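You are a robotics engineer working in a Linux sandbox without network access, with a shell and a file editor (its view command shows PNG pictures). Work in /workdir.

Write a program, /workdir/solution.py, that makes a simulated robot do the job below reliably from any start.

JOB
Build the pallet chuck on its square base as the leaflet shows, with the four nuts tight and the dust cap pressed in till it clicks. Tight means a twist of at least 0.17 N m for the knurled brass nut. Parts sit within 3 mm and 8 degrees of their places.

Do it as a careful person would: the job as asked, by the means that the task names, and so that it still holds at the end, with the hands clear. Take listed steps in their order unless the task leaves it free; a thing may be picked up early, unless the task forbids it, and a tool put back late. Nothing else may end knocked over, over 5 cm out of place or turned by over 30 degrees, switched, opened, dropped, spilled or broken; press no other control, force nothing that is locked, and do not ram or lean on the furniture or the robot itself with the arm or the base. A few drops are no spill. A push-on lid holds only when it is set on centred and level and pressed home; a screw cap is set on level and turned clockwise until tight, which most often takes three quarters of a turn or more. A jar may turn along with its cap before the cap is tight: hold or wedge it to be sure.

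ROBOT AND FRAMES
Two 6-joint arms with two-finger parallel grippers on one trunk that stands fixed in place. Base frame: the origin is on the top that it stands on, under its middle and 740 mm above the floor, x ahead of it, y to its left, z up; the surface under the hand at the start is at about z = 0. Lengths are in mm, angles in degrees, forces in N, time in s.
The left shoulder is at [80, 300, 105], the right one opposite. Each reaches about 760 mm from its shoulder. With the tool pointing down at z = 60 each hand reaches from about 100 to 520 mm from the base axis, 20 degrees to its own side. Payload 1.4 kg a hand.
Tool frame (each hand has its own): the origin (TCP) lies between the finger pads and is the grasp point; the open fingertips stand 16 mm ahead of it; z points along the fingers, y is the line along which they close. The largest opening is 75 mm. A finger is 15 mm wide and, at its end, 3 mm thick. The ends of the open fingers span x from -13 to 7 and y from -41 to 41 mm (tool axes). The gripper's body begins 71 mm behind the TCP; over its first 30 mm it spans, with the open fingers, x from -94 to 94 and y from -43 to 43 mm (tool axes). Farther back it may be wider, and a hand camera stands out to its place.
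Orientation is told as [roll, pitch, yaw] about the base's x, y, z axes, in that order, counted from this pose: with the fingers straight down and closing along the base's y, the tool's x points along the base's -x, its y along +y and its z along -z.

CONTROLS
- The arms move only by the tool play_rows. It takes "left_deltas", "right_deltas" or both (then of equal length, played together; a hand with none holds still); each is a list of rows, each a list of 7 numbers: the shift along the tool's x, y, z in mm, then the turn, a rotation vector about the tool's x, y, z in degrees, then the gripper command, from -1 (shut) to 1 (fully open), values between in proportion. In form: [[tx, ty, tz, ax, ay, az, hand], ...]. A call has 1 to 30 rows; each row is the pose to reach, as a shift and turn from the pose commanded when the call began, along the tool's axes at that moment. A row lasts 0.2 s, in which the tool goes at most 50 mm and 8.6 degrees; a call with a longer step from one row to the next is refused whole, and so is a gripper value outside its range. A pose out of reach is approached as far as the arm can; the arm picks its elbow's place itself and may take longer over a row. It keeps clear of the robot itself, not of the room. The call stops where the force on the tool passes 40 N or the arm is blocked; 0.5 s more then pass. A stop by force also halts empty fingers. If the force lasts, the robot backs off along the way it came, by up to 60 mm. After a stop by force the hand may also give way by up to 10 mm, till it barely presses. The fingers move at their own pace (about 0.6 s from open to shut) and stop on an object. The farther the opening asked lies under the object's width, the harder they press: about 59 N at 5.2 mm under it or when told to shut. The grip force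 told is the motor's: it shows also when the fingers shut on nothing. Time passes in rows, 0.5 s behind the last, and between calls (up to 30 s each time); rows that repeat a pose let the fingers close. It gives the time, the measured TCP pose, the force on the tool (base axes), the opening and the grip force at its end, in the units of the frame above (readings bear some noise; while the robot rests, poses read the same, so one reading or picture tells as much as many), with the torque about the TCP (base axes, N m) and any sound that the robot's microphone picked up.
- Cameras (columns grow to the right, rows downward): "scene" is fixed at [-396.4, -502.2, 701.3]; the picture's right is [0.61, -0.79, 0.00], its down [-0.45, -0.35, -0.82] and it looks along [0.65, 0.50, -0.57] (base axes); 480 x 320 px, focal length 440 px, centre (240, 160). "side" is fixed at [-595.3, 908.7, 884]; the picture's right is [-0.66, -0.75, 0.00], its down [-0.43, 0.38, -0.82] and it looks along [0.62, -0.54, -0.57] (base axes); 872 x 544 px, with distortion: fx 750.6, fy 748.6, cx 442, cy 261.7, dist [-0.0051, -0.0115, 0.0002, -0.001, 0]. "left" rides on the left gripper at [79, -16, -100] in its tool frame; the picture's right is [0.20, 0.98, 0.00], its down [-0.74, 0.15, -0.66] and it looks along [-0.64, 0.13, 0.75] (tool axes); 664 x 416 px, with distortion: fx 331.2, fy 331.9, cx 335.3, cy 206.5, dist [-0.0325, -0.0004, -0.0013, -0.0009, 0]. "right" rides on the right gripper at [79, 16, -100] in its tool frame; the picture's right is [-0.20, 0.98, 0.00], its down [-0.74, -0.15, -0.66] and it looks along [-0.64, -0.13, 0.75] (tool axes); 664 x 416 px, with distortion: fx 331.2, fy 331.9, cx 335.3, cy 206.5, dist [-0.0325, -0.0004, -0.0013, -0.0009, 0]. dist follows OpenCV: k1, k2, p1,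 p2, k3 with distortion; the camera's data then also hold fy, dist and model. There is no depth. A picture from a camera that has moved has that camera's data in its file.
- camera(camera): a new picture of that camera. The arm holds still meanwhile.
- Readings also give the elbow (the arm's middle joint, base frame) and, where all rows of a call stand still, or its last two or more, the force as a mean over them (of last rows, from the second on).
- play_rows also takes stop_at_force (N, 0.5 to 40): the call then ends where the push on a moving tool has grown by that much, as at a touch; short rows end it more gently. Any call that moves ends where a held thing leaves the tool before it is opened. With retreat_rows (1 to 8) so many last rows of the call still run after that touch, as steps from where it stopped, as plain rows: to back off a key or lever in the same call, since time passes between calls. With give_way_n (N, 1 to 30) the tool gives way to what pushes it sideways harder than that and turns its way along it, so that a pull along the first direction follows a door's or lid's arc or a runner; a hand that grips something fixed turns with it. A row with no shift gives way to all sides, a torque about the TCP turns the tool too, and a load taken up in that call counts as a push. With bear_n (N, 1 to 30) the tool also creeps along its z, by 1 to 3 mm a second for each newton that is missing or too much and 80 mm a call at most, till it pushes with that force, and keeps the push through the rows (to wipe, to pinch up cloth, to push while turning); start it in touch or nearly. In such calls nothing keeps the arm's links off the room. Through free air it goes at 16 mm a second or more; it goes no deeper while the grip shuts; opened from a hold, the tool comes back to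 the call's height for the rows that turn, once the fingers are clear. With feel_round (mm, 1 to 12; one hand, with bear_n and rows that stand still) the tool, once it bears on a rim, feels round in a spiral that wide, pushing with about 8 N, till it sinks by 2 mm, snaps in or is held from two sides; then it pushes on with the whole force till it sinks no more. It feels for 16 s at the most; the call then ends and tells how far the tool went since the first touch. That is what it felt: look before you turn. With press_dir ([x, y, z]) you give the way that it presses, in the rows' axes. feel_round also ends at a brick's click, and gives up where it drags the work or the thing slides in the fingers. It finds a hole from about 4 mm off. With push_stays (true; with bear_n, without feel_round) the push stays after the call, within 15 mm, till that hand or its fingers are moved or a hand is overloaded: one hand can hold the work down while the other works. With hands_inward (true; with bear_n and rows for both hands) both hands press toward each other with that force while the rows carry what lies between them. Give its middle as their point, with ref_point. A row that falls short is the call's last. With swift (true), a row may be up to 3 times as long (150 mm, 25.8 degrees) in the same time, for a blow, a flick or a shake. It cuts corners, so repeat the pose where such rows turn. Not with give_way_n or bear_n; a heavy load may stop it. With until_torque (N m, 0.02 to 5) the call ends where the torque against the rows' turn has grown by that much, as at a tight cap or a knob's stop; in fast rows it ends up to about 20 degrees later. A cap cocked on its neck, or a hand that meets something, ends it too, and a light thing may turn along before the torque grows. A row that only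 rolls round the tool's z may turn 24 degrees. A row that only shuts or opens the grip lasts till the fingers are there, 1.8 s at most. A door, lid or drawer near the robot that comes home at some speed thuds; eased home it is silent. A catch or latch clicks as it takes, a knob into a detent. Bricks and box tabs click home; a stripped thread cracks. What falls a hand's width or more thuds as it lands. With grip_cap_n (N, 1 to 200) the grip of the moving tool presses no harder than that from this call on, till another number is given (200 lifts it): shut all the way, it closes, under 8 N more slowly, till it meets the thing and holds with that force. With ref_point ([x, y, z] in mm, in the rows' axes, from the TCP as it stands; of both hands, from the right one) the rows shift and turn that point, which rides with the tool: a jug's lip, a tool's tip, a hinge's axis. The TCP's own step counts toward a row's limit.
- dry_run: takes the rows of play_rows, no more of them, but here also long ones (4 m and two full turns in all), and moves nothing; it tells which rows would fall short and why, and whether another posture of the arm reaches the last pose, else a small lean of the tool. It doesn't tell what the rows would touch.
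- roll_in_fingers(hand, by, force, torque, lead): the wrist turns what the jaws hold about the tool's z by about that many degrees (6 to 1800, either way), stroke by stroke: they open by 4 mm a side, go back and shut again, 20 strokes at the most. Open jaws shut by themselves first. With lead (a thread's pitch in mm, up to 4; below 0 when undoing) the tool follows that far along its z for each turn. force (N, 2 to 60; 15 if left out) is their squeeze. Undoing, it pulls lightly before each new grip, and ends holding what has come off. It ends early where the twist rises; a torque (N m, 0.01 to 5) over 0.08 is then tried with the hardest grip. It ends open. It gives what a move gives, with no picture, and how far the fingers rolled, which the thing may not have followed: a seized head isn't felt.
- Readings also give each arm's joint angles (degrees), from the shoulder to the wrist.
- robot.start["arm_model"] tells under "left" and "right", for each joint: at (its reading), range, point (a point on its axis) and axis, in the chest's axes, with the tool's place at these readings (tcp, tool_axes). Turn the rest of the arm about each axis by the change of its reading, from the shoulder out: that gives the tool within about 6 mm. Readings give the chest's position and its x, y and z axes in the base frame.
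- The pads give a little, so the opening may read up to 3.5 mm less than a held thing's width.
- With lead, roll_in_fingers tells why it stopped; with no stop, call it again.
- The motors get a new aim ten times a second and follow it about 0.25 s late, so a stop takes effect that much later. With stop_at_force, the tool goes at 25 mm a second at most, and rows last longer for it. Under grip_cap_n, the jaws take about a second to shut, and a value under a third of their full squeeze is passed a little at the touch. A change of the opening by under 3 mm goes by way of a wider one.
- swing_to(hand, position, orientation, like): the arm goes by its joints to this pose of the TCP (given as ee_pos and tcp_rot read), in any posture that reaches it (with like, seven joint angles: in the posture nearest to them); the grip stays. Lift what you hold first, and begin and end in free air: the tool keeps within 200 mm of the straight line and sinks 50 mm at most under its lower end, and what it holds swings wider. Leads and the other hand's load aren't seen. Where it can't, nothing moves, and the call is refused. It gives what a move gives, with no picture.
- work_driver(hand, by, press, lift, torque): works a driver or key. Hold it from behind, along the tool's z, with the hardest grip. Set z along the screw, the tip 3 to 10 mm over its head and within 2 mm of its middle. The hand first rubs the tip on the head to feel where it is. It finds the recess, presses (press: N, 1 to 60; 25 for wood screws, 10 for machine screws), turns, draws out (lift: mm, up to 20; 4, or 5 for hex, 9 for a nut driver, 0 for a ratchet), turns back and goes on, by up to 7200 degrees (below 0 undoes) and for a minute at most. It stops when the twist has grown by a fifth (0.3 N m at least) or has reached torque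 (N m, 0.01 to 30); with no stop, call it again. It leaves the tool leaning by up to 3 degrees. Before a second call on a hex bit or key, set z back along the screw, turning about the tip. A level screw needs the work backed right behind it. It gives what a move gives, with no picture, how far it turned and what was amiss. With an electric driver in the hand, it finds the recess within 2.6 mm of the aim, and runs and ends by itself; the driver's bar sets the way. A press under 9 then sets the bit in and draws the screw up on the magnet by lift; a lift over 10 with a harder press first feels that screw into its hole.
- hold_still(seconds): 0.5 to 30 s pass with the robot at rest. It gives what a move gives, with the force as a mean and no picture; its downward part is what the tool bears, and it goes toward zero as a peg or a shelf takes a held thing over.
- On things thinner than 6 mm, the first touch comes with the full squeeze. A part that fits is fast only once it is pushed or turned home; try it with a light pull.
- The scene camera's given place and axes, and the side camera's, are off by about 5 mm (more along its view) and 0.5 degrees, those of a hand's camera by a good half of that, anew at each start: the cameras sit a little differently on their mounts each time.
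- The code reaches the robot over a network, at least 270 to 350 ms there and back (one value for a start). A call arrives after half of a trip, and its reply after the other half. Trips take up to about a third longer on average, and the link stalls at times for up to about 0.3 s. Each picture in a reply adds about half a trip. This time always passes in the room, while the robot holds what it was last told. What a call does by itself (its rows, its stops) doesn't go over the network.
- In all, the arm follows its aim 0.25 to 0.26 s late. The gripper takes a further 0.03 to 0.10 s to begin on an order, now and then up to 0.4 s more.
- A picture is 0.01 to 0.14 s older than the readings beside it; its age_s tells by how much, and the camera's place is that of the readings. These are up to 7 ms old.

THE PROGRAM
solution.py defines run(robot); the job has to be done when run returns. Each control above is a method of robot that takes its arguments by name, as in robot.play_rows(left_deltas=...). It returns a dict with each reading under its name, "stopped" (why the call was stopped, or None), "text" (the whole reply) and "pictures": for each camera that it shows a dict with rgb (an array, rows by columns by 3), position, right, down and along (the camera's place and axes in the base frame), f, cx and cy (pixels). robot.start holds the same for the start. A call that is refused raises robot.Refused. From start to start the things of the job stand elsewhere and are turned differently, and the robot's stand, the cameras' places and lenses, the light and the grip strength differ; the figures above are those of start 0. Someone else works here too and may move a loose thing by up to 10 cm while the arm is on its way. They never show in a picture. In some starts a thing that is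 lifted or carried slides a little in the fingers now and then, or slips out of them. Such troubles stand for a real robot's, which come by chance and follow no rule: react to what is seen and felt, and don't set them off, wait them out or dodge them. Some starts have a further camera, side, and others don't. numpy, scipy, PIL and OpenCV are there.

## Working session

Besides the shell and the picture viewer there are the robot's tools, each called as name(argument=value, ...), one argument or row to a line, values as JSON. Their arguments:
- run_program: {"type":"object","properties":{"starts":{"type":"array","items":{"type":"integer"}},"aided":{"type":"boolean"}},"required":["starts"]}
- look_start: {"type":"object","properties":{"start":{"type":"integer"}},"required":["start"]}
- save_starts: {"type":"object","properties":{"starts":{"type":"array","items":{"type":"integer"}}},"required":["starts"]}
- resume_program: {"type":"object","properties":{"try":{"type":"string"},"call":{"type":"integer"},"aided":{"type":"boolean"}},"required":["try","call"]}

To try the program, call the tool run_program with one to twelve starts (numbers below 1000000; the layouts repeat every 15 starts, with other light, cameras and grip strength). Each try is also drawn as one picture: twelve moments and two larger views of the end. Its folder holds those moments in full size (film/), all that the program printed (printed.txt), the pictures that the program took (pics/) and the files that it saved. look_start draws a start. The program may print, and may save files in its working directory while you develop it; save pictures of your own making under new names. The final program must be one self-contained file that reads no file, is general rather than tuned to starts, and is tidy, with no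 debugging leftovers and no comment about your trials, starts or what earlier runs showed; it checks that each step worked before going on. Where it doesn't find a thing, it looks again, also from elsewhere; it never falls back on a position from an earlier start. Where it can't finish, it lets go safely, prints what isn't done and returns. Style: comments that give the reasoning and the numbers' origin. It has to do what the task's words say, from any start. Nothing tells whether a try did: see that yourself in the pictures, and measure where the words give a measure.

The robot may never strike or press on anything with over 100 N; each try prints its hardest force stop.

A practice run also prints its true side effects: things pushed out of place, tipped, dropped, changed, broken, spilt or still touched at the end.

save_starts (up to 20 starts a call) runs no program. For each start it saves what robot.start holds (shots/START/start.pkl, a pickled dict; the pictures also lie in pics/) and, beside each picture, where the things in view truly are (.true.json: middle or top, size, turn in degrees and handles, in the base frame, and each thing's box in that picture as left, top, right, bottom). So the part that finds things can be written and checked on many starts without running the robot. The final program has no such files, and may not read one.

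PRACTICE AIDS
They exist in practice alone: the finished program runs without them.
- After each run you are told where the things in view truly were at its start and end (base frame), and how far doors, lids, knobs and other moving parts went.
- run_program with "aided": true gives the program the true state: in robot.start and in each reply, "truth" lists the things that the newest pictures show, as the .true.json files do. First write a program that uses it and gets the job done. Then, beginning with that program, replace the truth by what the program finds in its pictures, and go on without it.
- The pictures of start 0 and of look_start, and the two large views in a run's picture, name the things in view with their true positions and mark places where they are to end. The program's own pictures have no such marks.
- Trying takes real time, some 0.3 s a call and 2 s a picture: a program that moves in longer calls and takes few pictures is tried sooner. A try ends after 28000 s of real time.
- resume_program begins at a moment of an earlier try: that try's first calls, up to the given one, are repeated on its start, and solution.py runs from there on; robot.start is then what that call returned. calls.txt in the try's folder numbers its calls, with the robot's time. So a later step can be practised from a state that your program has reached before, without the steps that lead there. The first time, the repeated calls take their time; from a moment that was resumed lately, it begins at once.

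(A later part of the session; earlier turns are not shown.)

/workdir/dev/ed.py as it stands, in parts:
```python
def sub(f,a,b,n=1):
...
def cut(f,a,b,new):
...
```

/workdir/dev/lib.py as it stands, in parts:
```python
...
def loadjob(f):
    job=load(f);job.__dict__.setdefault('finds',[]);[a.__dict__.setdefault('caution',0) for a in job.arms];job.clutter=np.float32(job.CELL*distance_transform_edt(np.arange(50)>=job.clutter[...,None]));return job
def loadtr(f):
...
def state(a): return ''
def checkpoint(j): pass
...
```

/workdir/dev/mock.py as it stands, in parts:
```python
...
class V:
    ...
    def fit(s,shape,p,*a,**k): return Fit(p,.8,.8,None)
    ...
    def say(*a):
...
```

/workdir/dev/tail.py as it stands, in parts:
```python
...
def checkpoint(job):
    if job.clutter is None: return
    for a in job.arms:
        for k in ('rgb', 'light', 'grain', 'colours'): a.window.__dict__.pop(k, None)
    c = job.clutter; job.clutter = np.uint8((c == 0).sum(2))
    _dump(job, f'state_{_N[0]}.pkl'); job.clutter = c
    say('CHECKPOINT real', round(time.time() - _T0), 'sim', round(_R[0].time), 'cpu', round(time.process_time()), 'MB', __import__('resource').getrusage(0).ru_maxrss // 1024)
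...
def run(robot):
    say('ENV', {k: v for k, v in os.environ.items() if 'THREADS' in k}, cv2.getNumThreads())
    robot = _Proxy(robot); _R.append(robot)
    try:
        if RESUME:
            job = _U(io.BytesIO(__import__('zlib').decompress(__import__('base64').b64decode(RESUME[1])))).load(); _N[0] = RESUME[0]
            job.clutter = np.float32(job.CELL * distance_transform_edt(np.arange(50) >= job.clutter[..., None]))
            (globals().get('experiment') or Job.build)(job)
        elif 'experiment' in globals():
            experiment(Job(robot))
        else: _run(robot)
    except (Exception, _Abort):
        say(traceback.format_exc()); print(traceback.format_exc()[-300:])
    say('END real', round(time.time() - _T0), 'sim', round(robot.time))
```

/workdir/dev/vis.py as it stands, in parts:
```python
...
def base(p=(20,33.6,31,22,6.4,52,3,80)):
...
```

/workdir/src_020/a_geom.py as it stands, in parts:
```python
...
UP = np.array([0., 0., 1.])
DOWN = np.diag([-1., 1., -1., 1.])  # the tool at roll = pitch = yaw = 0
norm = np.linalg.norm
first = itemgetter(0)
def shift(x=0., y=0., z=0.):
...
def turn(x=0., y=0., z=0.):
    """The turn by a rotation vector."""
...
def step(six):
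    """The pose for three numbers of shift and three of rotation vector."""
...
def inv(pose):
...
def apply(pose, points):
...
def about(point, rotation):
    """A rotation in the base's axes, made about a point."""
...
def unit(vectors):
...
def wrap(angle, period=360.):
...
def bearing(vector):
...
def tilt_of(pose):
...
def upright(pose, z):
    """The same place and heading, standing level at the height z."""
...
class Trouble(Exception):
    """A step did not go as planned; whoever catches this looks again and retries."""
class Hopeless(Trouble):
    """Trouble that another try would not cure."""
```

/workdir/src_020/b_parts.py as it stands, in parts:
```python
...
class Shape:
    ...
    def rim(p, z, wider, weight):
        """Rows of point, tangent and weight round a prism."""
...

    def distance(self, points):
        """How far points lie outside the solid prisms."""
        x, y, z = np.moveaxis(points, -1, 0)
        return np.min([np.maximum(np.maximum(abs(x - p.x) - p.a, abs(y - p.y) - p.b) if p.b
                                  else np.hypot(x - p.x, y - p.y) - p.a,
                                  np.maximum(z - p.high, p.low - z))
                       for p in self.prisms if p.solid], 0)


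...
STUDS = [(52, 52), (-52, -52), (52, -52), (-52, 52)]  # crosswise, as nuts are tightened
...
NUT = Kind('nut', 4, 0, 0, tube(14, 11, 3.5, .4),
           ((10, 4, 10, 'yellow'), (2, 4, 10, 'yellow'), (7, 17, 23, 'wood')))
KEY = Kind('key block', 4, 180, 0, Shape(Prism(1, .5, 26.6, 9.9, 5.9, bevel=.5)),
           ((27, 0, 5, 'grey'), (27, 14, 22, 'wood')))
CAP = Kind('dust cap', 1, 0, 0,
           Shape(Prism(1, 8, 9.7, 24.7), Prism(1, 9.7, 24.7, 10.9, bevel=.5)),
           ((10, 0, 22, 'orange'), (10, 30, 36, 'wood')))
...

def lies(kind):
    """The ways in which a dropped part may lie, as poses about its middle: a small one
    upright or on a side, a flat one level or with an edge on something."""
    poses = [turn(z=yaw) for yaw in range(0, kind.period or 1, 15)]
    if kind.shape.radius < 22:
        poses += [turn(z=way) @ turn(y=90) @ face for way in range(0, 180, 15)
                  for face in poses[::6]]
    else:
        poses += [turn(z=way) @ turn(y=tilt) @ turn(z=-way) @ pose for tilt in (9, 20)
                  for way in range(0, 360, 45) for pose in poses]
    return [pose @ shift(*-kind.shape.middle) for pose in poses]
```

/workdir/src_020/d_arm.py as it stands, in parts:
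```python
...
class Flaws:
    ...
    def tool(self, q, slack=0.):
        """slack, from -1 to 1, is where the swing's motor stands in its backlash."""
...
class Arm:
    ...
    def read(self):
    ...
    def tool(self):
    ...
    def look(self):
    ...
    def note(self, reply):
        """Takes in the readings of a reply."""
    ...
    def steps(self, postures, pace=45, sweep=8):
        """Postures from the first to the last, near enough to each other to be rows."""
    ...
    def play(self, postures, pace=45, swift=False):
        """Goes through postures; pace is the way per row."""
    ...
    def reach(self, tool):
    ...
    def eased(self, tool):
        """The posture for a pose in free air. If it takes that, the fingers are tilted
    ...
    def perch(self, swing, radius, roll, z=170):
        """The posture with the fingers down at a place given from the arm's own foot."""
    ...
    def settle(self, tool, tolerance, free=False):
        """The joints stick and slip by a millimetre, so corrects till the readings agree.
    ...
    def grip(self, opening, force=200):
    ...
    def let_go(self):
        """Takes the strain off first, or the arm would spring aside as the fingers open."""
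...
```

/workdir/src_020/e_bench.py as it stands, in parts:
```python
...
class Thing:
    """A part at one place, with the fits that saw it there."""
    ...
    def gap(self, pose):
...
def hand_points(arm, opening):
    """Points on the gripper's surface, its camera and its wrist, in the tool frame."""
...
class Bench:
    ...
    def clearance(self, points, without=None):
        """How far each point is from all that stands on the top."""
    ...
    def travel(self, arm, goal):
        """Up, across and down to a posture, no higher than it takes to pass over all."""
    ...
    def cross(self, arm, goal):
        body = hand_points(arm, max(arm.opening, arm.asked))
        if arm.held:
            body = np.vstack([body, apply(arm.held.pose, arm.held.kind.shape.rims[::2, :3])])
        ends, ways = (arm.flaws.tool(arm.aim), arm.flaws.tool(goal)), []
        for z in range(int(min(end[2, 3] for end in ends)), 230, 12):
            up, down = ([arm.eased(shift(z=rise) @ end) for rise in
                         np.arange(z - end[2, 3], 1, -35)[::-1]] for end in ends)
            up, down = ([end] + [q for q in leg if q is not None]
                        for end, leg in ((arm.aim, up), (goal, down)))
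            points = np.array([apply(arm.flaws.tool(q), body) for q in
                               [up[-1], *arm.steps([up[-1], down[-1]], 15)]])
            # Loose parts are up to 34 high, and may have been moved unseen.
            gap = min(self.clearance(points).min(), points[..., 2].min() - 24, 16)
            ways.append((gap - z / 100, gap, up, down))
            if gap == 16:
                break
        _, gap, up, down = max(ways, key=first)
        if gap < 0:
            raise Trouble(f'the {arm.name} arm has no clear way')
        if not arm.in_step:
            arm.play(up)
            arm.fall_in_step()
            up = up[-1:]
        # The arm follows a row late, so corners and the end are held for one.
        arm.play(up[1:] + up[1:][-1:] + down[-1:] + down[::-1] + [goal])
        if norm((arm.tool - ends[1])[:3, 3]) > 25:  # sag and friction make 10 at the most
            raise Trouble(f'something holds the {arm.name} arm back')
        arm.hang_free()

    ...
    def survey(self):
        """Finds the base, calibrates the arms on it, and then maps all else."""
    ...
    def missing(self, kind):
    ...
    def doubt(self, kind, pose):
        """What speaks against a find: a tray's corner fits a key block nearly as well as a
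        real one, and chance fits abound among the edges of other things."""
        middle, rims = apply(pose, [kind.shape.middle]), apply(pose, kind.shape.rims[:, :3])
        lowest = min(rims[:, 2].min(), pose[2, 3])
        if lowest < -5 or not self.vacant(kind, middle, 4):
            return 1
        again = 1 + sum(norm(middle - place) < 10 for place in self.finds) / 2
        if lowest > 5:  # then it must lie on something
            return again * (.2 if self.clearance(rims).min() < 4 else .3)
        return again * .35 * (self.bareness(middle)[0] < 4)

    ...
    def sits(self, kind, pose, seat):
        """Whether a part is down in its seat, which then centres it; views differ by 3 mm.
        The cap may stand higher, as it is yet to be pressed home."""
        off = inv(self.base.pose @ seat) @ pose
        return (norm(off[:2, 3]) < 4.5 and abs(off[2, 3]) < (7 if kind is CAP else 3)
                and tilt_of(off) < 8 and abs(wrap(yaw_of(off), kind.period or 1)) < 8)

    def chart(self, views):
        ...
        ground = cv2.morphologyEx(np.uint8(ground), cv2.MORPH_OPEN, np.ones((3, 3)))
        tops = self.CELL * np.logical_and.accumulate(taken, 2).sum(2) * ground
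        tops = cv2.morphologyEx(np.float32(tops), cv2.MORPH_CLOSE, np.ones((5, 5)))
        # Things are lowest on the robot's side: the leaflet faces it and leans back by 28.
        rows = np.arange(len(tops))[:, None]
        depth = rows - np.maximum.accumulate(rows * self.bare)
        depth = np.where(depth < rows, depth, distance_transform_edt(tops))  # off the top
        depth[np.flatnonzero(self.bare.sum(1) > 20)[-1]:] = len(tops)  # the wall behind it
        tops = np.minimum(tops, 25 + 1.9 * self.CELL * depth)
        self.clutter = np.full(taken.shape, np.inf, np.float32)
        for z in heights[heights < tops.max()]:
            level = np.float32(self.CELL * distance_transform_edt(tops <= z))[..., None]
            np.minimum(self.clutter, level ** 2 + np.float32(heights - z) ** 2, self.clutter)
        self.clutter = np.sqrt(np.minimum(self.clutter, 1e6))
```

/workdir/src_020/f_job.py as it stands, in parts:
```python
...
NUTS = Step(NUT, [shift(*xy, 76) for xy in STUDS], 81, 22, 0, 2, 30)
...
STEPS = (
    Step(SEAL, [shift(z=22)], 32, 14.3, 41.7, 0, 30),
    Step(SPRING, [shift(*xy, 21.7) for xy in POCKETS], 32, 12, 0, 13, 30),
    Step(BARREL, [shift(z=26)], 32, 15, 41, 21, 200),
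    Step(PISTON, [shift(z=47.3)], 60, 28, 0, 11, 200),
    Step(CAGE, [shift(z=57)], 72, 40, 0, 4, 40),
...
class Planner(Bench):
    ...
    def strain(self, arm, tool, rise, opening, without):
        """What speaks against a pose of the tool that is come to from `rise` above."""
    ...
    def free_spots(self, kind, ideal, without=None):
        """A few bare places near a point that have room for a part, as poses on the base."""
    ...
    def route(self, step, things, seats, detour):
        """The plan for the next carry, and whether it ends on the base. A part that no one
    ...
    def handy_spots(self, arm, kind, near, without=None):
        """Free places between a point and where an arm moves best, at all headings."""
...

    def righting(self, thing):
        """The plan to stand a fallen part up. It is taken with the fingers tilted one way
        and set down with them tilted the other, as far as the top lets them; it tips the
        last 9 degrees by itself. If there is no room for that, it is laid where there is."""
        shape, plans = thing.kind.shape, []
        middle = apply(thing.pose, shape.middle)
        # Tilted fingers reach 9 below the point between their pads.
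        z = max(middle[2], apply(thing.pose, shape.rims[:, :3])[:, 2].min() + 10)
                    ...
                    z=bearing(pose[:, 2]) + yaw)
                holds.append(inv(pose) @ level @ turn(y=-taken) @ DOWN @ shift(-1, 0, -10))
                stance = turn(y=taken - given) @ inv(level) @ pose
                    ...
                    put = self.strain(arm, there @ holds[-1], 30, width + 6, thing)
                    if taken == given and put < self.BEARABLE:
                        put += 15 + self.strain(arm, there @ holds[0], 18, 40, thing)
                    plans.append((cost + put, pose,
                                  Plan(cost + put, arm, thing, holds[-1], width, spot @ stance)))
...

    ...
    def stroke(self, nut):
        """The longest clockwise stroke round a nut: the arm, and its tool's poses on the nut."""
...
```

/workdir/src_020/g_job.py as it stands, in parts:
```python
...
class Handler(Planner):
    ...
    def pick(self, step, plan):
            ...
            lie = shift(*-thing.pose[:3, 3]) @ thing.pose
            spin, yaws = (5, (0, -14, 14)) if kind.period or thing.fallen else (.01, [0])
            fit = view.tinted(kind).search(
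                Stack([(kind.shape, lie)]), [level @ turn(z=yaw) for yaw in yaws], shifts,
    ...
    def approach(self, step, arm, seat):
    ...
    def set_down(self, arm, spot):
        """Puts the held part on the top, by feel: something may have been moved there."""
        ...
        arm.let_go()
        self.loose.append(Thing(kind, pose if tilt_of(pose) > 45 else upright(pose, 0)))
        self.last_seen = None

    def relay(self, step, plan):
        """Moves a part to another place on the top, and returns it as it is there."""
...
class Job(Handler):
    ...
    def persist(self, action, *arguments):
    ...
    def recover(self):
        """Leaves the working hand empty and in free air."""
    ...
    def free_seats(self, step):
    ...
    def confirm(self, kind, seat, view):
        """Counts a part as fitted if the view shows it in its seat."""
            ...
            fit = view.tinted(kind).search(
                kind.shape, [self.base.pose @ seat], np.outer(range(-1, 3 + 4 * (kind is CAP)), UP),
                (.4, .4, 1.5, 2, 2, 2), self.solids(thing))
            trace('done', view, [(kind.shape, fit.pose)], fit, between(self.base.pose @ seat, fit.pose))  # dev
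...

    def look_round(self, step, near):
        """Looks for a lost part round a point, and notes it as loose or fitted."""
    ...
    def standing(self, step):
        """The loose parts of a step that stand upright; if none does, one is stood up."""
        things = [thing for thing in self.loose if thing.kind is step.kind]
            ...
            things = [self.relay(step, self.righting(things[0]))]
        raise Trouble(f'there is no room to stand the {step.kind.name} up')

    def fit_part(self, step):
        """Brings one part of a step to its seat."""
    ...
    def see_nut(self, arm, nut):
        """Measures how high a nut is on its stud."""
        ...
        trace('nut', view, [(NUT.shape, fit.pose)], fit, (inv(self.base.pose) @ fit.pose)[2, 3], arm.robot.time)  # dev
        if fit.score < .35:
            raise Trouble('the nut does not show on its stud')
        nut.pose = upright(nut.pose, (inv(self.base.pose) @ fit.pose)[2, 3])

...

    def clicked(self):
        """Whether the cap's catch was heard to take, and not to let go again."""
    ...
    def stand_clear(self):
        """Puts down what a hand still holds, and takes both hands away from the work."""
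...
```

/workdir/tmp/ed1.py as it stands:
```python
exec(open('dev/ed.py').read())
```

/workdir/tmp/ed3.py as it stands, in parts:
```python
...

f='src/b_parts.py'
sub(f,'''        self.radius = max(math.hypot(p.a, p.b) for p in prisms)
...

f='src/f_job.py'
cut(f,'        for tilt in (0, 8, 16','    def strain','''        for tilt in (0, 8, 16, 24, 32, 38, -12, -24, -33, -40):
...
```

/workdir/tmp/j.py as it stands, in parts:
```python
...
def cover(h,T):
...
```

View /workdir/tmp/m.png

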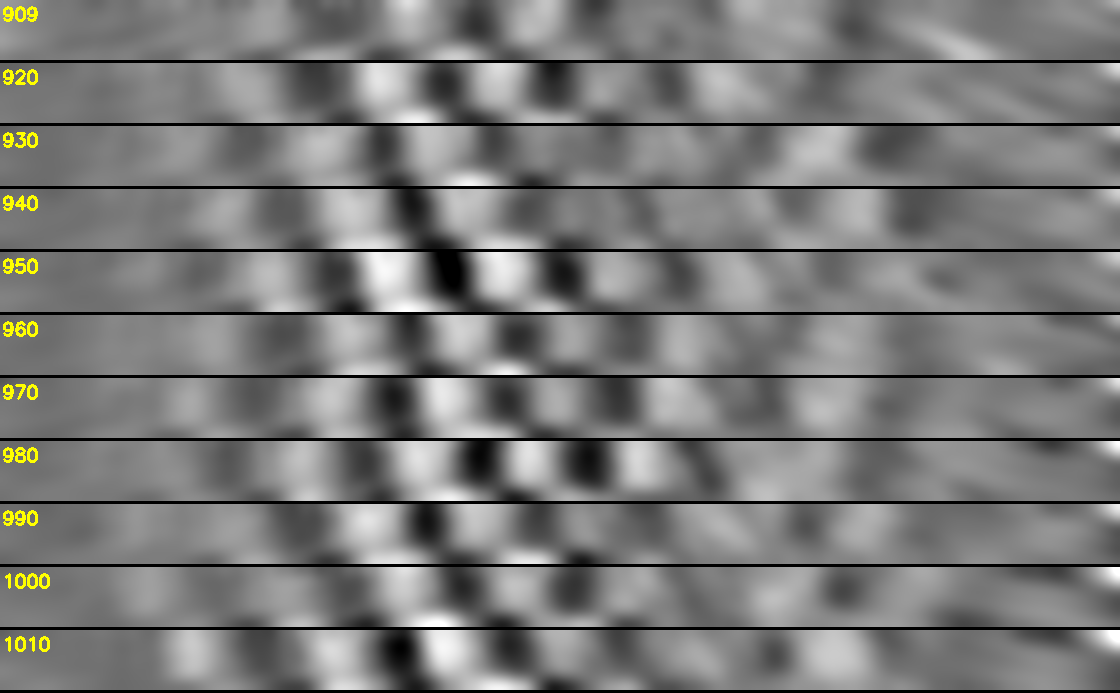

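```bash
cd /workdir && export OMP_NUM_THREADS=1 OPENBLAS_NUM_THREADS=1; grep -l "crack" runs/0[12]*/texts.txt | head; cat dev/ed.py; grep -n "last_seen" src/*.py dev/*.py | cut -c1-150; cat dev/mock.py
```

```text
def sub(f,a,b,n=1):
    f='/workdir/'+f;s=open(f).read(); assert s.count(a)>=1,(f,a); assert n==0 or s.count(a)==1,('many',f,a); open(f,'w').write(s.replace(a,b))
def cut(f,a,b,new):
    f='/workdir/'+f;s=open(f).read();i=s.index(a);j=s.index(b,i+1) if b else len(s);open(f,'w').write(s[:i]+new+s[j:])
src/e_bench.py:61:        self.last_seen = None  # where a part got out of sight
src/e_bench.py:270:        self.last_seen = thing.pose[:3, 3]
src/g_job.py:175:        self.last_seen = None
src/g_job.py:227:            self.last_seen = arm.tool[:3, 3] * [1, 1, 0]
src/g_job.py:249:                self.last_seen = None
src/g_job.py:291:        if self.last_seen is not None and self.missing(step.kind):
src/g_job.py:292:            self.look_round(step, self.last_seen)
src/g_job.py:293:        self.last_seen = None
src/g_job.py:303:        self.last_seen = self.base.pose[:3, 3]
dev/mock.py:21:    job.__dict__.update(active=job.arms[0],last_seen=None,shunned=[],troubles=0,friction={a:[] for a in job.arms},survey=lambda:None,so
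dev/x_drop.py:30:            if job.missing(kind) and not (job.last_seen is not None and job.look_round(step, job.last_seen)): raise Hopeless('not fou
"""Offline run of the job's logic with perfect vision and following."""
exec(open('/workdir/dev/lib.py').read())
cv2.setNumThreads(1)
S=[int(x) for x in sys.argv[1:]] or [0,2,5,6,7,8,9,10,11,12,13,14]
def trace(*a): pass
def offset(*a): return ''
class V:
    def __init__(s,arm): s.shot=type('S',(),dict(arm=arm))
    def tinted(s,k): return s
    def unblocked(s): return s
    def fit(s,shape,p,*a,**k): return Fit(p,.8,.8,None)
    def search(s,shape,ps,*a,**k): return Fit(ps[len(ps)//2] if len(ps)>5 else ps[0],.8,.8,None)
def one(s):
    global say
    out=[]
    def say(*a):
        if a[0]=='PLAN': out.append(f'{a[1][-4:]}:{a[5][0]}{a[2]:.0f}'+('' if a[4] else f'(RELAY {a[3]:.0f})')+(f'/{a[7]:.0f}' if a[7]>1 else '')+(f'@{a[6].round()}' if a[2]>20 else ''))
        if a[0]=='STROKE': out.append(f'S{a[1][0]}{a[2]}')
        if a[0] in('TROUBLE','SKIP'): out.append(f'!!{a[1]}')
    b=pickle.load(open(f'/workdir/tmp/bench{s}.pkl','rb'));job=Job.__new__(Job);job.__dict__=b.__dict__
    job.__dict__.update(active=job.arms[0],last_seen=None,shunned=[],troubles=0,friction={a:[] for a in job.arms},survey=lambda:None,sounds=[],finds=[],stance=np.eye(4),goal=None)
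    h=(job.clutter==0).sum(2);cells=job.CORNER+6*np.moveaxis(np.indices((170,280,1))[...,0],0,-1)
    for a in job.arms: h*=(abs(cells-a.linkage.foot)[...,:2]>[48,112]).any(2)
    job.clutter=np.float32(6*distance_transform_edt(np.arange(50)>=h[...,None]))
    for t in job.loose+[job.base]: t.kind=[k for k in KINDS if k.name==t.kind.name][0]
    class R:
        time=0;n=0;width=0
        class Refused(Exception): pass
        def play_rows(r,grip_cap_n,swift,**k):
            (h,rows),=k.items();h=h[:-7];r.n+=1;prev=np.eye(4)
            for row in rows:
                d=between(prev,step(row[:6]));prev=step(row[:6])
                assert norm(d[:3])<=(150 if swift else 50) and norm(d[3:])<=(25.8 if swift else 8.6) and -1<=row[6]<=1,d
            r.time+=.2*len(rows)+.85;T=cmd[h]=cmd[h]@prev;w=(rows[-1][6]+1)*37.5
            nut=getattr(r,'nut',None)
            return {h+'_ee_pos':T[:3,3],h+'_tcp_rot':Rotation.from_matrix((T@DOWN)[:3,:3]).as_euler('xyz',degrees=True),h+'_gripper_width':w or r.width,'stopped':None,
                'text':'heard: snap' if job.fitted and job.fitted[-1].kind is CAP and T[2,3]<95 else '',h+'_wrist_force':[0,0,0],h+'_moment':[0,0,.5 if nut and nut.pose[2,3]<70.6 else .03]}
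    r=R();cmd={}
    for a in job.arms:
        a.robot=r;a.sounds=job.sounds;a.caution=0;a.aim=a.q=a.perch(35*a.side,190,0);cmd[a.name]=a.linkage.forward(a.aim);a.look=lambda a=a:V(a)
    pick=job.pick
    def p(step,plan): r.width=plan.width-1;pick(step,plan)
    def see_nut(arm,nut): r.nut=nut;nut.pose=upright(nut.pose,max(70.55,nut.pose[2,3]))
    job.pick=p;job.see_nut=see_nut;job.sweep=lambda *a:[];t0=time.time()
    u=job.build();job.stand_clear()
    print(s,job.base.pose[:2,3].round(),u,r.n,'calls',round(r.time),'s; cpu',round(time.time()-t0),' '.join(out),'\n',flush=True)
if __name__=='__main__':
    from multiprocessing import Pool
    Pool(2).map(one,S,1)
```

```bash
cd /workdir && export OMP_NUM_THREADS=1 OPENBLAS_NUM_THREADS=1; cat > tmp/e21.py <<'E'
exec(open('dev/ed.py').read())
# --- parts
sub('src/b_parts.py','''    def distance(self, points):
        """How far points lie outside the solid prisms."""''','''    def lowest(self, pose):
        return min(apply(pose, self.rims[:, :3])[:, 2].min(), pose[2, 3])

    def distance(self, points):
        """How far points lie outside the solid prisms."""''')
# --- bench
sub('src/e_bench.py',"        self.last_seen = None  # where a part got out of sight\n","        self.trail = []  # where a part may have got out of sight\n")
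sub('src/e_bench.py',"        self.last_seen = thing.pose[:3, 3]\n","        self.trail = [thing.pose[:3, 3]]\n")
sub('src/e_bench.py',"        lowest = min(rims[:, 2].min(), pose[2, 3])\n","        lowest = kind.shape.lowest(pose)\n")
cut('src/e_bench.py',"        ends, ways = (arm.flaws.tool(arm.aim)","        if not arm.in_step:",'''        ends, ways = (arm.flaws.tool(arm.aim), arm.flaws.tool(goal)), []
        # The leaflet is too tall to pass over; round it, the arm swings drawn in.
        drawn_in = [arm.perch(q[0], 280, .8 * q[5]) for q in (arm.aim, goal)]
        for via, z in product(([], [q for q in drawn_in if q is not None]),
                              range(int(min(*(end[2, 3] for end in ends), 220)), 230, 12)):
            up, down = ([arm.eased(shift(z=rise) @ end) for rise in
                         np.arange(z - end[2, 3], 1, -35)[::-1]] for end in ends)
            up, down = ([end] + [q for q in leg if q is not None]
                        for end, leg in ((arm.aim, up), (goal, down)))
            points = np.array([apply(arm.flaws.tool(q), body) for q in
                               [up[-1], *arm.steps([up[-1], *via, down[-1]], 15)]])
            # Loose parts are up to 34 high, and may have been moved unseen.
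            gaps = np.minimum(self.clearance(points), points[..., 2] - 24).min(1)
            if gaps.min() >= min(gaps[0], 2):  # from a tight place, any way out will do
                ways.append((min(gaps.min(), 16) - z / 100 - len(via), up, via, down))
            if gaps.min() >= 16:
                break
        if not ways:
            raise Trouble(f'the {arm.name} arm has no clear way')
        _, up, via, down = max(ways, key=first)
''')
sub('src/e_bench.py',"arm.play(up[1:] + up[1:][-1:] + down[-1:]","arm.play(up[1:] + up[1:][-1:] + via + down[-1:]")
cut('src/e_bench.py',"        tops = np.minimum(tops, 25 + 1.9",None,'''        self.clutter = self.distances(np.minimum(tops, 25 + 1.9 * self.CELL * depth), heights)

    def distances(self, tops, heights):
        """Each cell's distance from a relief. Tall things are mapped well enough for the
        depth inside them to count too; low ones seem up to 40 higher than they are."""
        grid = np.full((*tops.shape, len(heights)), 1e6, np.float32)
        for z in heights[heights < tops.max()]:
            level = np.float32(self.CELL * distance_transform_edt(tops <= z))[..., None]
            np.minimum(grid, level ** 2 + np.float32(heights - z) ** 2, grid)
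        grid = np.sqrt(grid)
        for level, z in enumerate(heights):
            inward = self.CELL * distance_transform_edt(tops > max(z, 70))
            grid[..., level] -= np.maximum(np.minimum(inward, tops - z) - self.CELL, 0)
        return grid
''')
# --- planner
cut('src/f_job.py',"    def righting(self, thing):","                holds.append(inv(pose)",'''    def righting(self, thing, ends):
        """The plan to tip a fallen part up by a quarter turn. It is taken with the fingers
        tilted one way and set down with them tilted the other, as far as the top lets them; it
        tips the last 9 degrees by itself. If there is no room for that, it is laid where there
        is. ends: the turns about the upright after which it looks the same."""
        shape, plans, over = thing.kind.shape, [], tilt_of(thing.pose) > 135
        middle = apply(thing.pose, shape.middle)
        # Tilted fingers reach 9 below the point between their pads.
        z = max(middle[2], shape.lowest(thing.pose) + 10)
        ways = [(-36, 45, 0), (43, -38, 180)] + [
            (tilt, tilt, yaw) for tilt in (0, 20, 36, -30) for yaw in ([0] if over else (0, 90))]
        for arm, end in product(self.arms, range(0, 360, 30) if over else ends):
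            spots = self.handy_spots(arm, thing.kind, middle, thing)
            pose, holds = about(middle, turn(z=end)) @ thing.pose, []
            for taken, given, yaw in ways:
                level = shift(*(middle + 4 * pose[:3, 2])[:2], z - 2 * (taken == 0)) @ turn(
                    z=bearing(pose[:, 0 if over else 2]) + yaw)
''')
# --- handler
sub('src/g_job.py',"            spin, yaws = (5, (0, -14, 14)) if kind.period or thing.fallen else (.01, [0])\n",
"            spin, yaws = (5, (0, -14, 14)) if kind.period or abs(lie[2, 2]) < .7 else (.01, [0])\n")
sub('src/g_job.py','''        self.loose.append(Thing(kind, pose if tilt_of(pose) > 45 else upright(pose, 0)))
        self.last_seen = None
''','''        tip = turn(*unit(np.cross(pose[:3, 2], UP)) * wrap(tilt_of(pose), 90))
        pose = about(apply(pose, kind.shape.middle), tip) @ pose  # onto an end or a side
        self.loose.append(Thing(kind, shift(z=-kind.shape.lowest(pose)) @ pose))
        self.trail = []
''')
sub('src/g_job.py',"            self.last_seen = arm.tool[:3, 3] * [1, 1, 0]\n","            self.trail = [arm.tool[:3, 3] * [1, 1, 0], *self.trail[-1:]]\n")
sub('src/g_job.py',"                self.last_seen = None\n                return True","                self.trail = []\n                return True")
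sub('src/g_job.py','''                kind.shape, [self.base.pose @ seat], np.outer(range(-1, 3 + 4 * (kind is CAP)), UP),
''','''                kind.shape, [self.base.pose @ seat], np.outer(range(*leeway(kind))[2:], UP),
''')
sub('src/g_job.py','''        if self.last_seen is not None and self.missing(step.kind):
            self.look_round(step, self.last_seen)
        self.last_seen = None
''','''        while self.trail and self.missing(step.kind):
            self.look_round(step, self.trail.pop(0))
        self.trail = []
''')
sub('src/g_job.py',"        self.last_seen = self.base.pose[:3, 3]\n","        self.trail = [self.base.pose[:3, 3]]\n")
cut('src/g_job.py','''        """The loose parts of a step that stand upright''',"        raise Trouble(f'there is no room to stand",'''        """The loose parts of a step that stand upright; if none does, one is stood up. What
        lies on the work is in the others' way, and so comes first."""
        things = [thing for thing in self.loose if thing.kind is step.kind]
        things = [thing for thing in things if self.base.gap(thing.pose) < 90] or things
        for ends in [(0, 180)] + [[0]] * 4:  # either end may be its top, till one is chosen
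            if not all(thing.fallen for thing in things):
                return [thing for thing in things if not thing.fallen]
            things = [self.relay(step, self.righting(things[0], ends))]
''')
cut('src/e_bench.py','''        """Whether a part is down in its seat''',"                and tilt_of(off) < 8",'''        """Whether a part is down in its seat, which then centres it."""
        off, (low, high) = inv(self.base.pose @ seat) @ pose, leeway(kind)
        return (norm(off[:2, 3]) < 4.5 and low < off[2, 3] < high
''')
sub('src/b_parts.py','''def lies(kind):''','''def leeway(kind):
    """How far under and over its seat a part may show once it is put there. Views differ by
    3 mm; a nut may slide down its stud, and the cap is yet to be pressed home."""
    return -9 if kind is NUT else -3, 7 if kind is CAP else 3


def lies(kind):''')
cut('src/g_job.py',"        if fit.score < .35:\n            raise Trouble('the nut does not show","    def clicked(self):",'''        height = (inv(self.base.pose) @ fit.pose)[2, 3]
        unturned = nut.pose[2, 3] > self.SEATED + 4.5
        if fit.score < .35:
            if unturned:
                self.fitted.remove(nut)
                self.trail = [self.base.pose[:3, 3]]
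            raise Trouble('the nut does not show on its stud')
        if unturned and height < self.SEATED + 1.5:
            # Its ends look alike, but it takes the thread only one way up.
            self.fitted.remove(nut)
            top = upright(nut.pose, height + NUT.shape.height)
            self.loose.append(Thing(NUT, self.base.pose @ top @ DOWN))
            raise Trouble('the nut has slid down its stud, so it is upside down')
        nut.pose = upright(nut.pose, height)

    def twist(self, arm, nut, takes):
        """Turns a nut with the hardest grip for as long as it resists. Returns the angle, and
        whether it got tight. The wrist gives way by a degree for each .18 N m, so such small
        steps cannot overdo it."""
        friction = max(0, np.median(self.friction[arm] or .2))
        arm.grip(0)
        torques = [0.]
        for angle in range(2, 12 * (len(takes) - 1), 2):
            arm.play([arm.reach(self.base.pose @ nut.pose @ turn(z=-angle) @ takes[0])])
            say('twist', angle, np.array(arm.reply[arm.name + '_moment']) * 100, (arm.q - arm.aim)[5], state(arm))  # dev
            torques.append(arm.twist - friction)
            if np.average(torques[-2:], weights=(1, 2)) > self.TIGHT:  # one may be a stray
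                return angle, True
            if angle >= 8 and np.mean(torques[2:][-4:]) < .06:
                break
        if nut.pose[2, 3] > self.SEATED + 2:
            self.friction[arm] += [torque + friction for torque in torques[1:5]]
        return angle, False

    def screw(self, stud, tight):
        """Turns a stud's nut down stroke by stroke, till it is tight or else just off the
        cover. Tells whether it was tight already."""
        if self.free_seats(NUTS):
            self.fit_part(NUTS)
        nut = min(self.fitted, key=lambda thing: thing.gap(shift(*stud)))
        arm, takes = self.stroke(nut)
        say('STROKE', arm.name, len(takes), 180 - tilt_of(takes[0]))  # dev
        arm.asked, arm.force = 36, 200
        self.travel(arm, arm.reach(shift(z=20) @ self.base.pose @ nut.pose @ takes[0]))
        self.see_nut(arm, nut)
        arm.settle(self.base.pose @ nut.pose @ takes[0], 1.2)
        lead = (len(takes) - 1) * 12 / 360  # of a stroke; the thread's pitch is 1 mm
        stuck = False
        for count in range(int(10 / lead)):
            left, angle = nut.pose[2, 3] - self.SEATED, 0
            if not tight and left < (2 if stuck else lead + .1):
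                break
            # A twist high on the stud tells what the joints' own friction reads.
            if left > 2 and count == 1 or left < (2 if stuck or not count else .5):
                angle, firm = self.twist(arm, nut, takes)
                if firm and left < 2:
                    break
            # A light grip slips before the nut is tight, so these strokes can be swift.
            there, back = ([arm.reach(shift(z=-press) @ self.base.pose @ nut.pose @ take)
                            for take in takes[:-1:2] + takes[-1:]] for press in (2, 0))
            arm.asked, arm.force = 0, 20
            arm.play([arm.aim] + there[1 + angle // 24:], swift=True)
            say('stroke', np.array(arm.reply[arm.name + '_moment']) * 100, state(arm), arm.robot.time)  # dev
            arm.asked, arm.force = 36, 200
            arm.play([arm.aim] + back[-2::-1], swift=True)
            nut.pose = shift(z=-lead) @ nut.pose
            if count % 3 == 2 or left < 2:
                self.see_nut(arm, nut)
                stuck = nut.pose[2, 3] - self.SEATED > left - lead / 3
        else:
            raise Trouble('the nut does not get tight')
        arm.let_go()
        return tight and not count and angle <= 12

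    def tighten_nuts(self):
        """Crosswise, and round again till all four prove tight in a row: each nut that
        squeezes the seal eases the others. The first is left loose at first, as alone it would
        lever the cover up over the barrel's rim."""
        proved = []
        for stud in STUDS * 8:
            proved.append(self.persist(self.screw, stud, bool(proved)))
            if all(proved[-4:]):
                break

''')
sub('dev/tail.py',"np.uint8((c == 0).sum(2))","np.uint8((c <= 0).sum(2))")
sub('dev/tail.py',"job.clutter = np.float32(job.CELL * distance_transform_edt(np.arange(50) >= job.clutter[..., None]))","job.clutter = job.distances(6. * job.clutter, 6 * np.arange(50)); job.__dict__.setdefault('trail', [])")
sub('dev/lib.py',"job.clutter=np.float32(job.CELL*distance_transform_edt(np.arange(50)>=job.clutter[...,None]))","job.clutter=job.distances(6.*job.clutter,6*np.arange(50));job.__dict__.setdefault('trail',[])")
sub('dev/mock.py',"last_seen=None","trail=[]")
sub('dev/mock.py',"job.clutter=np.float32(6*distance_transform_edt(np.arange(50)>=h[...,None]))","job.clutter=job.distances(6.*h,6*np.arange(50))")
E
python tmp/e21.py && time python dev/mock.py 0 2; find tmp -maxdepth 1 -name 'bench*' | sort | tr '\n' ' '
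```

```text
0 [339.  98.] [] 475 calls 888 s; cpu 25 seal:l7 ring:l1 ring:l1 ring:l1 ring:l1 ring:l2 ring:l2 rrel:l1 ston:l15 cage:l5 over:r5/16 nut:l1 nut:l1 nut:l2 nut:l4/16 Sl21 Sl17 Sl21 Sl21 Sl21 Sl17 Sl21 Sl21 Sl21 lock:l2 lock:l3/8 lock:l4/16 lock:l7/24  cap:r6/24 

2 [315.  74.] [] 489 calls 918 s; cpu 33 seal:l7 ring:l1 ring:l1 ring:l1 ring:l2 ring:l2 ring:r2/8 rrel:l2/8 ston:l15 cage:l4 over:r4/16 nut:l1 nut:r2/8 nut:l2/8 nut:r26/24@[  76. -181.] Sl21 Sl13 Sl21 Sl21 Sl21 Sl13 Sl21 Sl21 Sl21 lock:r2/8 lock:r3/8 lock:l4/16 lock:l8  cap:l3/8 

tmp/bench0.pkl tmp/bench10.pkl tmp/bench11.pkl tmp/bench12.pkl tmp/bench13.pkl tmp/bench14.pkl tmp/bench2.pkl tmp/bench5.pkl tmp/bench6.pkl tmp/bench7.pkl tmp/bench8.pkl tmp/bench9.pkl 
real	0m34.052s
user	0m58.391s
sys	0m0.163s
```

```bash
cd /workdir && cat > tmp/slips.py <<'E'
import glob,re
for f in sorted(glob.glob('runs/0[12]*/log.txt')):
    kind=None;n=0;last=''
    for l in open(f,errors='ignore'):
        w=l.split()
        if len(w)<3: continue
        if w[1]=='PLAN': kind=w[2];n+=1
        if w[1]=='STROKE': kind=None
        if w[1]=='grip': g=int(w[0])
        if kind and w[1]=='TROUBLE' and ('left the tool' in l or 'slipped' in l): print(f[5:17],w[0],kind,'plan#',n,'calls since grip',int(w[0])-g,re.findall(r'row \d+',l))
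E
python tmp/slips.py; sed -n 426,436p runs/020_start51/calls.txt; sed -n 569,578p runs/020_start54/calls.txt
```

```text
017_start36/ 62 seal plan# 1 calls since grip 1 ['row 7']
017_start39/ 350 cover plan# 11 calls since grip 3 ['row 7']
017_start42/ 450 piston plan# 13 calls since grip 3 ['row 10']
017_start42/ 934 key plan# 23 calls since grip 3 ['row 10']
017_start43/ 276 piston plan# 9 calls since grip 3 ['row 9']
020_start51/ 433 nut plan# 14 calls since grip 3 ['row 9']
020_start54/ 575 nut plan# 17 calls since grip 3 ['row 9']
426 704.6 s camera
427 706.2 s play_rows
428 707.4 s play_rows
429 708.6 s play_rows
430 710.4 s play_rows
431 712.6 s play_rows
432 712.9 s camera
433 715.7 s play_rows
434 716.7 s play_rows
435 717.7 s play_rows
436 718.9 s play_rows
569 960.8 s play_rows
570 961.1 s camera
571 962.8 s play_rows
572 964.4 s play_rows
573 966.7 s play_rows
574 967.0 s camera
575 969.8 s play_rows
576 970.9 s play_rows
577 971.9 s play_rows
578 973.0 s play_rows
```

```bash
cd /workdir && export OMP_NUM_THREADS=1 OPENBLAS_NUM_THREADS=1; cat > dev/x_big.py <<'E'

def experiment(job):
    if job.base is not None:
        arm = job.arms[1]; arm.note(arm.robot.start); arm.aim = arm.q; arm.in_step = False; arm.asked = 26; arm.force = 200
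        job.loose = [t for t in job.loose if t.kind is not NUT]; seat = job.free_seats(NUTS)[0]
        say('CONFIRM', job.confirm(NUT, seat, arm.look()))
        job.tighten_nuts(); job.stand_clear(); return
    job.survey(); checkpoint(job)
    rng = np.random.default_rng(int(abs(job.base.pose[0, 3]) * 100))
    proxy = job.arms[0].robot; plain = proxy.play_rows; armed = []
    def play_rows(**kw):
        key = [k for k in kw if 'deltas' in k][0]; rows = kw[key]
        if not armed or len(rows) < 7: return plain(**kw)
        arm = armed.pop(); k = min(len(rows) - 4, int(rng.integers(4, 8)))
        kw[key] = rows[:k] + [r[:6] + [min(1., (arm.opening + 16) / 37.5 - 1)] for r in rows[k:k + 4]]
        rep = dict(plain(**kw)); rep['stopped'] = 'TEST DROP'; say('DROPPED at row', k, 'of', len(rows), np.array(rep[arm.name + '_ee_pos'])); return rep
    proxy.play_rows = play_rows
    far = [t for t in job.loose if t.kind is KEY and t.pose[0, 3] > 580]
    if far:
        try: job.relay(STEPS[7], job.route(STEPS[7], far, STEPS[7].seats, True)[0])
        except Trouble as e: say('TROUBLE far key', e); job.recover()
    order = [STEPS[i] for i in (0, 2, 3, 4, 5, 8)]
    for i in rng.permutation(6)[:5 - 2 * bool(far)]:
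        step = order[i]; kind = step.kind
        def drop():
            while job.trail and job.missing(kind): job.look_round(step, job.trail.pop(0))
            if job.missing(kind): raise Hopeless('not found')
            plan, final = job.route(step, job.standing(step), step.seats, True)
            job.pick(step, plan); armed[:] = [plan.arm]
            try: job.approach(step, plan.arm, plan.seat) if final else job.set_down(plan.arm, plan.seat)
            except Trouble as e: say('AS PLANNED', e)
            armed.clear(); job.recover()
        def fix():
            while job.trail and job.missing(kind): job.look_round(step, job.trail.pop(0))
            if job.missing(kind): raise Hopeless('not found')
            if not job.free_seats(step): return
            things = job.standing(step)
            plan = job.plan(step, things, job.free_spots(kind, things[0].pose[:3, 3] * .5 + [120, 0, 0], things[0]), 30)
            say('PLAN2', kind.name, plan.cost)
            if plan.cost > 150: raise Hopeless('no plan')
            t = job.relay(step, plan); say('RESULT', kind.name, t.pose[:3, 3])
        job.TRIES = 3
        try: job.persist(drop); job.persist(fix)
        except Trouble as e:
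            say('GAVE UP', kind.name, e); print('GAVE UP', kind.name, e)
            try: job.recover()
            except Trouble: pass
    job.stand_clear()
E
sed -i "s/        if RESUME:/        if RESUME and robot.start.get('time', 0) > 0:/" dev/tail.py
cat > tmp/t21.py <<'E'
exec(open('dev/lib.py').read())
job=loadjob('runs/020_start54/state_566.pkl');seat=job.free_seats(NUTS)[0]
job.loose=[t for t in job.loose if t.kind is not NUT]
t=Thing(NUT,job.base.pose@upright(seat,84.3)@DOWN);job.loose.append(t);t0=time.time()
p=job.righting(t,(0,180));print(time.time()-t0);job.loose.remove(t)
pose=job.base.pose@p.seat;kind=NUT
tip = turn(*unit(np.cross(pose[:3, 2], UP)) * wrap(tilt_of(pose), 90));pose = about(apply(pose, kind.shape.middle), tip) @ pose
t=Thing(kind, shift(z=-kind.shape.lowest(pose)) @ pose);print(t.pose);job.loose.append(t);job.righting(t,[0]);print(time.time()-t0)
job=loadjob('runs/020_start49/state_1151.pkl');arm=job.arms[1];step_=STEPS[7]
plan,final=job.route(step_,job.standing(step_),job.free_seats(step_),True)
g=arm.eased(shift(z=32)@plan.thing.pose@plan.take);arm.asked=34
def play(ps,*a):
    print([round(float(job.clearance(apply(arm.flaws.tool(q),hand_points(arm,34))).min())) for q in arm.steps([arm.aim,*ps])]);arm.q=arm.aim=ps[-1]
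arm.play=play;t0=time.time();job.cross(arm,g);print(time.time()-t0)
E
python tmp/t21.py; python dev/build.py limit=45 exp=dev/x_big.py resume=runs/020_start54/state_566.pkl; sed -n 609,613p runs/020_start54/calls.txt
```

```text
RIGHT 5.265240507065305 right 43.00000000000003 99.07158387347805 21.967620551863803 [ 232.17 -197.87   12.57]
5.620009899139404
[[  -0.     -0.86    0.5   232.12]
 [  -0.     -0.5    -0.86 -197.79]
 [   1.     -0.      0.     10.94]
 [   0.      0.      0.      1.  ]]
RIGHT 22.330254172916835 left 36.0 90.18732367599306 21.96773232614429 [204.87 120.13  10.94]
7.090229511260986
PLAN key block 25.485437570970458 720.1783328206133 False right [ 619.82 -304.85] 32.99999999999997 20
[23, 23, 37, 49, 57, 62, 70, 71, 74, 76, 78, 82, 88, 95, 106, 117, 126, 131, 129, 127, 122, 118, 117, 117, 118, 122, 128, 128, 128, 128, 129, 128, 124, 113, 87, 61, 39, 26, 26, 25, 18, 17, 17]
0.3279895782470703
2124 lines 231014 bytes
609 1018.9 s play_rows
610 1020.1 s play_rows
611 1021.8 s play_rows
612 1022.1 s camera
613 1024.1 s play_rows
```

```bash
cd /workdir && export OMP_NUM_THREADS=1 OPENBLAS_NUM_THREADS=1; python - <<'E'
exec(open('dev/ed.py').read())
sub('src/f_job.py','''                    if taken == given and put < self.BEARABLE:
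                        put += 15 + self.strain(arm, there @ holds[0], 18, 40, thing)
''','''                    if taken == given and put < self.BEARABLE:  # the next hold counts too
                        put += 15 + self.strain(arm, there @ holds[0], 18, 40, thing)
                    elif over:
                        anew = holds[-1] @ about(10 * UP, turn(y=given - taken))
                        put += self.strain(arm, there @ anew, 18, 40, thing)
''')
E
python tmp/t21.py | grep RIGHT; python dev/build.py limit=45 exp=dev/x_big.py resume=runs/020_start54/state_566.pkl
```

```text
RIGHT 7.216242995877685 left 43.00000000000003 98.7068365460681 21.9676205518638 [366.23 190.69  12.57]
RIGHT 1.7125969154334773 left 36.00000000000003 9.145394800333401 21.967732326144287 [291.49 260.41   1.71]
2127 lines 231231 bytes
```

resume_program(
  try="020_start54",
  call=611,
  aided=true,
)

```text
start 54: the program ran to its end; ended at 1771 s after 431 calls; force stops 0; side effects: pc nut3 is still touched; picture: runs/021_start54/film.png
truly, at the start (base frame, mm): square chuck base middle [335.0, -156.0, 41.0], turned -89.0 degrees; yellow die spring middle [193.0, -39.0, 13.0], turned 33.0 degrees; yellow die spring middle [187.0, 65.0, 13.0], turned -178.0 degrees; yellow die spring middle [210.0, -230.0, 13.0], turned -169.0 degrees; yellow die spring middle [137.0, -94.0, 13.0], turned 169.0 degrees; yellow die spring middle [173.0, 0.0, 13.0], turned 39.0 degrees; yellow die spring middle [205.0, 263.0, 13.0], turned 40.0 degrees; red seal middle [288.0, 163.0, 14.0], turned -72.0 degrees; chuck barrel middle [399.0, 6.0, 17.0], turned -135.0 degrees; steel piston middle [458.0, 177.0, 13.0], turned 4.0 degrees; brass ball cage middle [66.0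, 101.0, 9.0], turned -4.0 degrees; teal chuck cover middle [427.0, -317.0, 13.0], turned -92.0 degrees; steel key block middle [91.0, -571.0, 14.0], turned 149.0 degrees; steel key block middle [289.0, -435.0, 14.0], turned 49.0 degrees; steel key block middle [295.0, -288.0, 14.0], turned -20.0 degrees; steel key block middle [171.0, -464.0, 14.0], turned -49.0 degrees
truly, at the end (base frame, mm): square chuck base middle [335.0, -156.0, 41.0], turned -89.0 degrees; yellow die spring middle [342.0, -178.0, 35.0], turned 16.0 degrees; yellow die spring middle [361.0, -167.0, 35.0], turned 136.0 degrees; yellow die spring middle [323.0, -167.0, 35.0], turned -140.0 degrees; yellow die spring middle [323.0, -145.0, 34.0], turned 110.0 degrees; yellow die spring middle [342.0, -134.0, 34.0], turned 8.0 degrees; yellow die spring middle [361.0, -145.0, 35.0], turned -47.0 degrees; red seal middle [341.0, -156.0, 24.0], turned 174.0 degrees; chuck barrel middle [342.0, -155.0, 43.0], turned -164.0 degrees; steel piston middle [342.0, -155.0, 59.0], turned -42.0 degrees; brass ball cage middle [342.0, -155.0, 66.0], turned 14.0 degrees; teal chuck cover middle [342.0, -155.0, 72.0], turned 0.0 degrees; steel key block middle [91.0, -571.0, 14.0], turned 149.0 degrees; steel key block middle [289.0, -435.0, 14.0], turned 49.0 degrees; steel key block middle [295.0, -288.0, 14.0], turned -20.0 degrees; steel key block middle [171.0, -464.0, 14.0], turned -49.0 degrees
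Trying again: the nut has slid down its stud, so it is upside down.
,
                                 grip_cap_n=self.force, swift=swift)
  File "solution.py", line 2052, in call
    if time.time() - _T0 > LIMIT: raise _Abort('GUARD: real time is up')
                                  ^^^^^^^^^^^^^^^^^^^^^^^^^^^^^^^^^^^^^^
<run_path>._Abort: GUARD: real time is up
```

```bash
cd /workdir; grep "CHECKPOINT\|END\|ENV" runs/021_start54/log.txt; python dev/brief.py 021_start54 611 700 | cut -c1-220; python tmp/nr.py 021 54
```

```text
0 ENV {'OPENBLAS_NUM_THREADS': '1', 'OMP_NUM_THREADS': '1'} 1
567 CHECKPOINT real 909 sim 0 cpu 1 MB 122
595 CHECKPOINT real 1015 sim 1091 cpu 3 MB 122
645 CHECKPOINT real 1342 sim 1193 cpu 5 MB 122
783 CHECKPOINT real 1899 sim 1450 cpu 19 MB 137
843 CHECKPOINT real 2250 sim 1558 cpu 21 MB 137
880 CHECKPOINT real 2373 sim 1609 cpu 22 MB 137
889 CHECKPOINT real 2391 sim 1621 cpu 22 MB 137
912 CHECKPOINT real 2457 sim 1652 cpu 23 MB 137
932 CHECKPOINT real 2519 sim 1680 cpu 24 MB 137
956 CHECKPOINT real 2590 sim 1712 cpu 25 MB 137
966 CHECKPOINT real 2611 sim 1726 cpu 25 MB 137
983 CHECKPOINT real 2672 sim 1751 cpu 26 MB 137
993 CHECKPOINT real 2694 sim 1765 cpu 27 MB 137
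997 END real 2701 sim 1771

611 stroke [-15. -10. 7.] lag[-.3 -1.4 .7] F[ 4. -. 1.] w20.8 1126.70 
613 stroke [-5. 17. 6.] lag[.4 .2 .6] F[5. 1. 2.] w20.9 1133.90 
615 stroke [-14. -12. 6.] lag[.6 .3 1.3] F[-3. 1. 1.] w20.8 1141.00 base0.61 
617 nut .73 1.00 71.86 1144.20 
618 stroke [ -6. -19. 11.] lag[. 1.5 .8] F[2. 1. 2.] w20.7 1149.00 base0.61 
620 nut .72 1.00 71.13 1152.30 
621 stroke [-9. 13. 6.] lag[ .4 -.2 1.4] F[5. . 3.] w20.8 1157.00 base0.61 
623 nut .72 1.00 70.36 1160.30 
625 twist 2 [-12. 5. 6.] .80 lag[-.7 .6 -.2] F[-1. 1. 1.] w20.1 
626 twist 4 [-20. 8. 1.] 1.30 lag[-.7 .8 -.2] F[-2. 1. .] w20.1 
627 twist 6 [ -6. -14. 5.] .64 lag[-.7 .7 -.3] F[-2. . -1.] w20.1 
628 twist 8 [-4. 14. 8.] -.04 lag[-.9 1.8 -.1] F[-2. -1. .] w20.1 
629 stroke [ 7. -14. 9.] lag[-.2 1.1 .6] F[-4. -1. .] w20.2 1169.70 base0.61 
631 nut .73 .94 69.75 1173.00 
633 twist 2 [-12. 16. 7.] .66 lag[-.3 .8 -1.3] F[ . -. -.] w20.6 
634 twist 4 [ 3. -23. 11.] .41 lag[-.4 1.4 -1.2] F[ 2. 1. -1.] w20.6 
635 twist 6 [ 17. -20. 6.] .14 lag[-.5 1. -1.2] F[-2. -1. .] w20.6 
636 twist 8 [ 1. 18. 5.] .30 lag[-.5 1.2 -1.2] F[-1. -1. .] w20.6 
637 stroke [-1. 1. 17.] lag[-.3 -1.5 -.1] F[ 4. -. 3.] w20.9 1182.20 base0.61 
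639 nut .69 1.00 69.86 1185.40 
641 twist 2 [10. 6. 33.] 1.23 lag[-.2 .1 -2.2] F[-. -1. -.] w20.7 
642 twist 4 [-13. 20. 43.] 2.44 lag[-.2 -.7 -2.2] F[2. . .] w20.7 
645 STROKE right 19 8.00 base0.71 
647 nut .69 .93 68.76 1196.10 
647 TROUBLE the nut has slid down its stud, so it is upside down [ 31.3 27.1 -17.8 -5.3 9.4 106. ] 
648 RIGHT 12.89 left 43.00 99.36 21.97 [366.3 190.5 12.6] 651pick0.72(.3 1.2 -.1) 653pick0.75(.3 -1.7 -.) grip(.4 -.1 .2)w21.0 d34.5 d21.5 d15.9 d12.7 d10.6 d10.3 
672 RIGHT 1.69 left 36.00 8.74 21.97 [291.2 260.8 1.7] 675pick0.76(.1 -.3 .7) 677pick0.77(. -.2 .1) grip(.1 -.9 .6)w20.6 d21.4 d10.5 d3.3 d-.1 d-.6 
692 PLAN nut 5.60 5.60 True left [294. 260.7] 24.00 22 694pick0.66(-2. -1.7 .2) 696pick0.70(-.1 -.2 -.) grip(.6 -.6 1.)w21.0
== 54 
567 r21/0: z75.3 s T4 7 2 8 s s z73.6 s s s z71.6 s z71.0 
595 r21/0: z75.9 s T6 5 4 0 s s z73.8 s s s z71.9 s z71.1 s z70.4 T6 1 5 8 s z69.8 T7 11 6 5 s z69.9 T33 43 
645 r19/8: z68.8 TROUBLE 
721 r18/8: z75.2 s T6 7 4 2 s s z73.6 s s s z71.9 s z71.3 s z70.8 T-1 4 5 9 s z70.3 T4 3 6 3 s z69.8 T13 17 9 6 11 12 s z69.5 T14 39 31 
783 r21/0: z75.7 s T8 7 4 6 s s z73.7 s s s z71.5 s z70.8 T5 2 4 5 s z70.3 T3 8 7 3 s z69.7 T18 30 18 21 11 17 33 16 18 27 33 27 33 39 
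843 r21/0: z70.5 T6 3 6 2 s z70.3 T4 5 6 8 s z69.8 T16 19 21 25 22 19 24 24 27 33 29 32 27 43 
880 r21/0: z69.6 T47 42 
889 r19/8: z69.7 T6 6 11 16 s z70.0 T14 23 24 34 28 29 39 
912 r21/0: z68.9 T6 2 8 11 s z69.5 T24 30 34 34 
932 r21/0: z69.2 T4 10 10 9 s z69.7 T16 24 29 31 26 30 28 34 36 
956 r21/0: z69.6 T30 51 
966 r19/8: z69.5 T12 8 14 12 s z69.9 T23 45 
983 r21/0: z69.1 T19 41 
993 r21/0: z69.1
```

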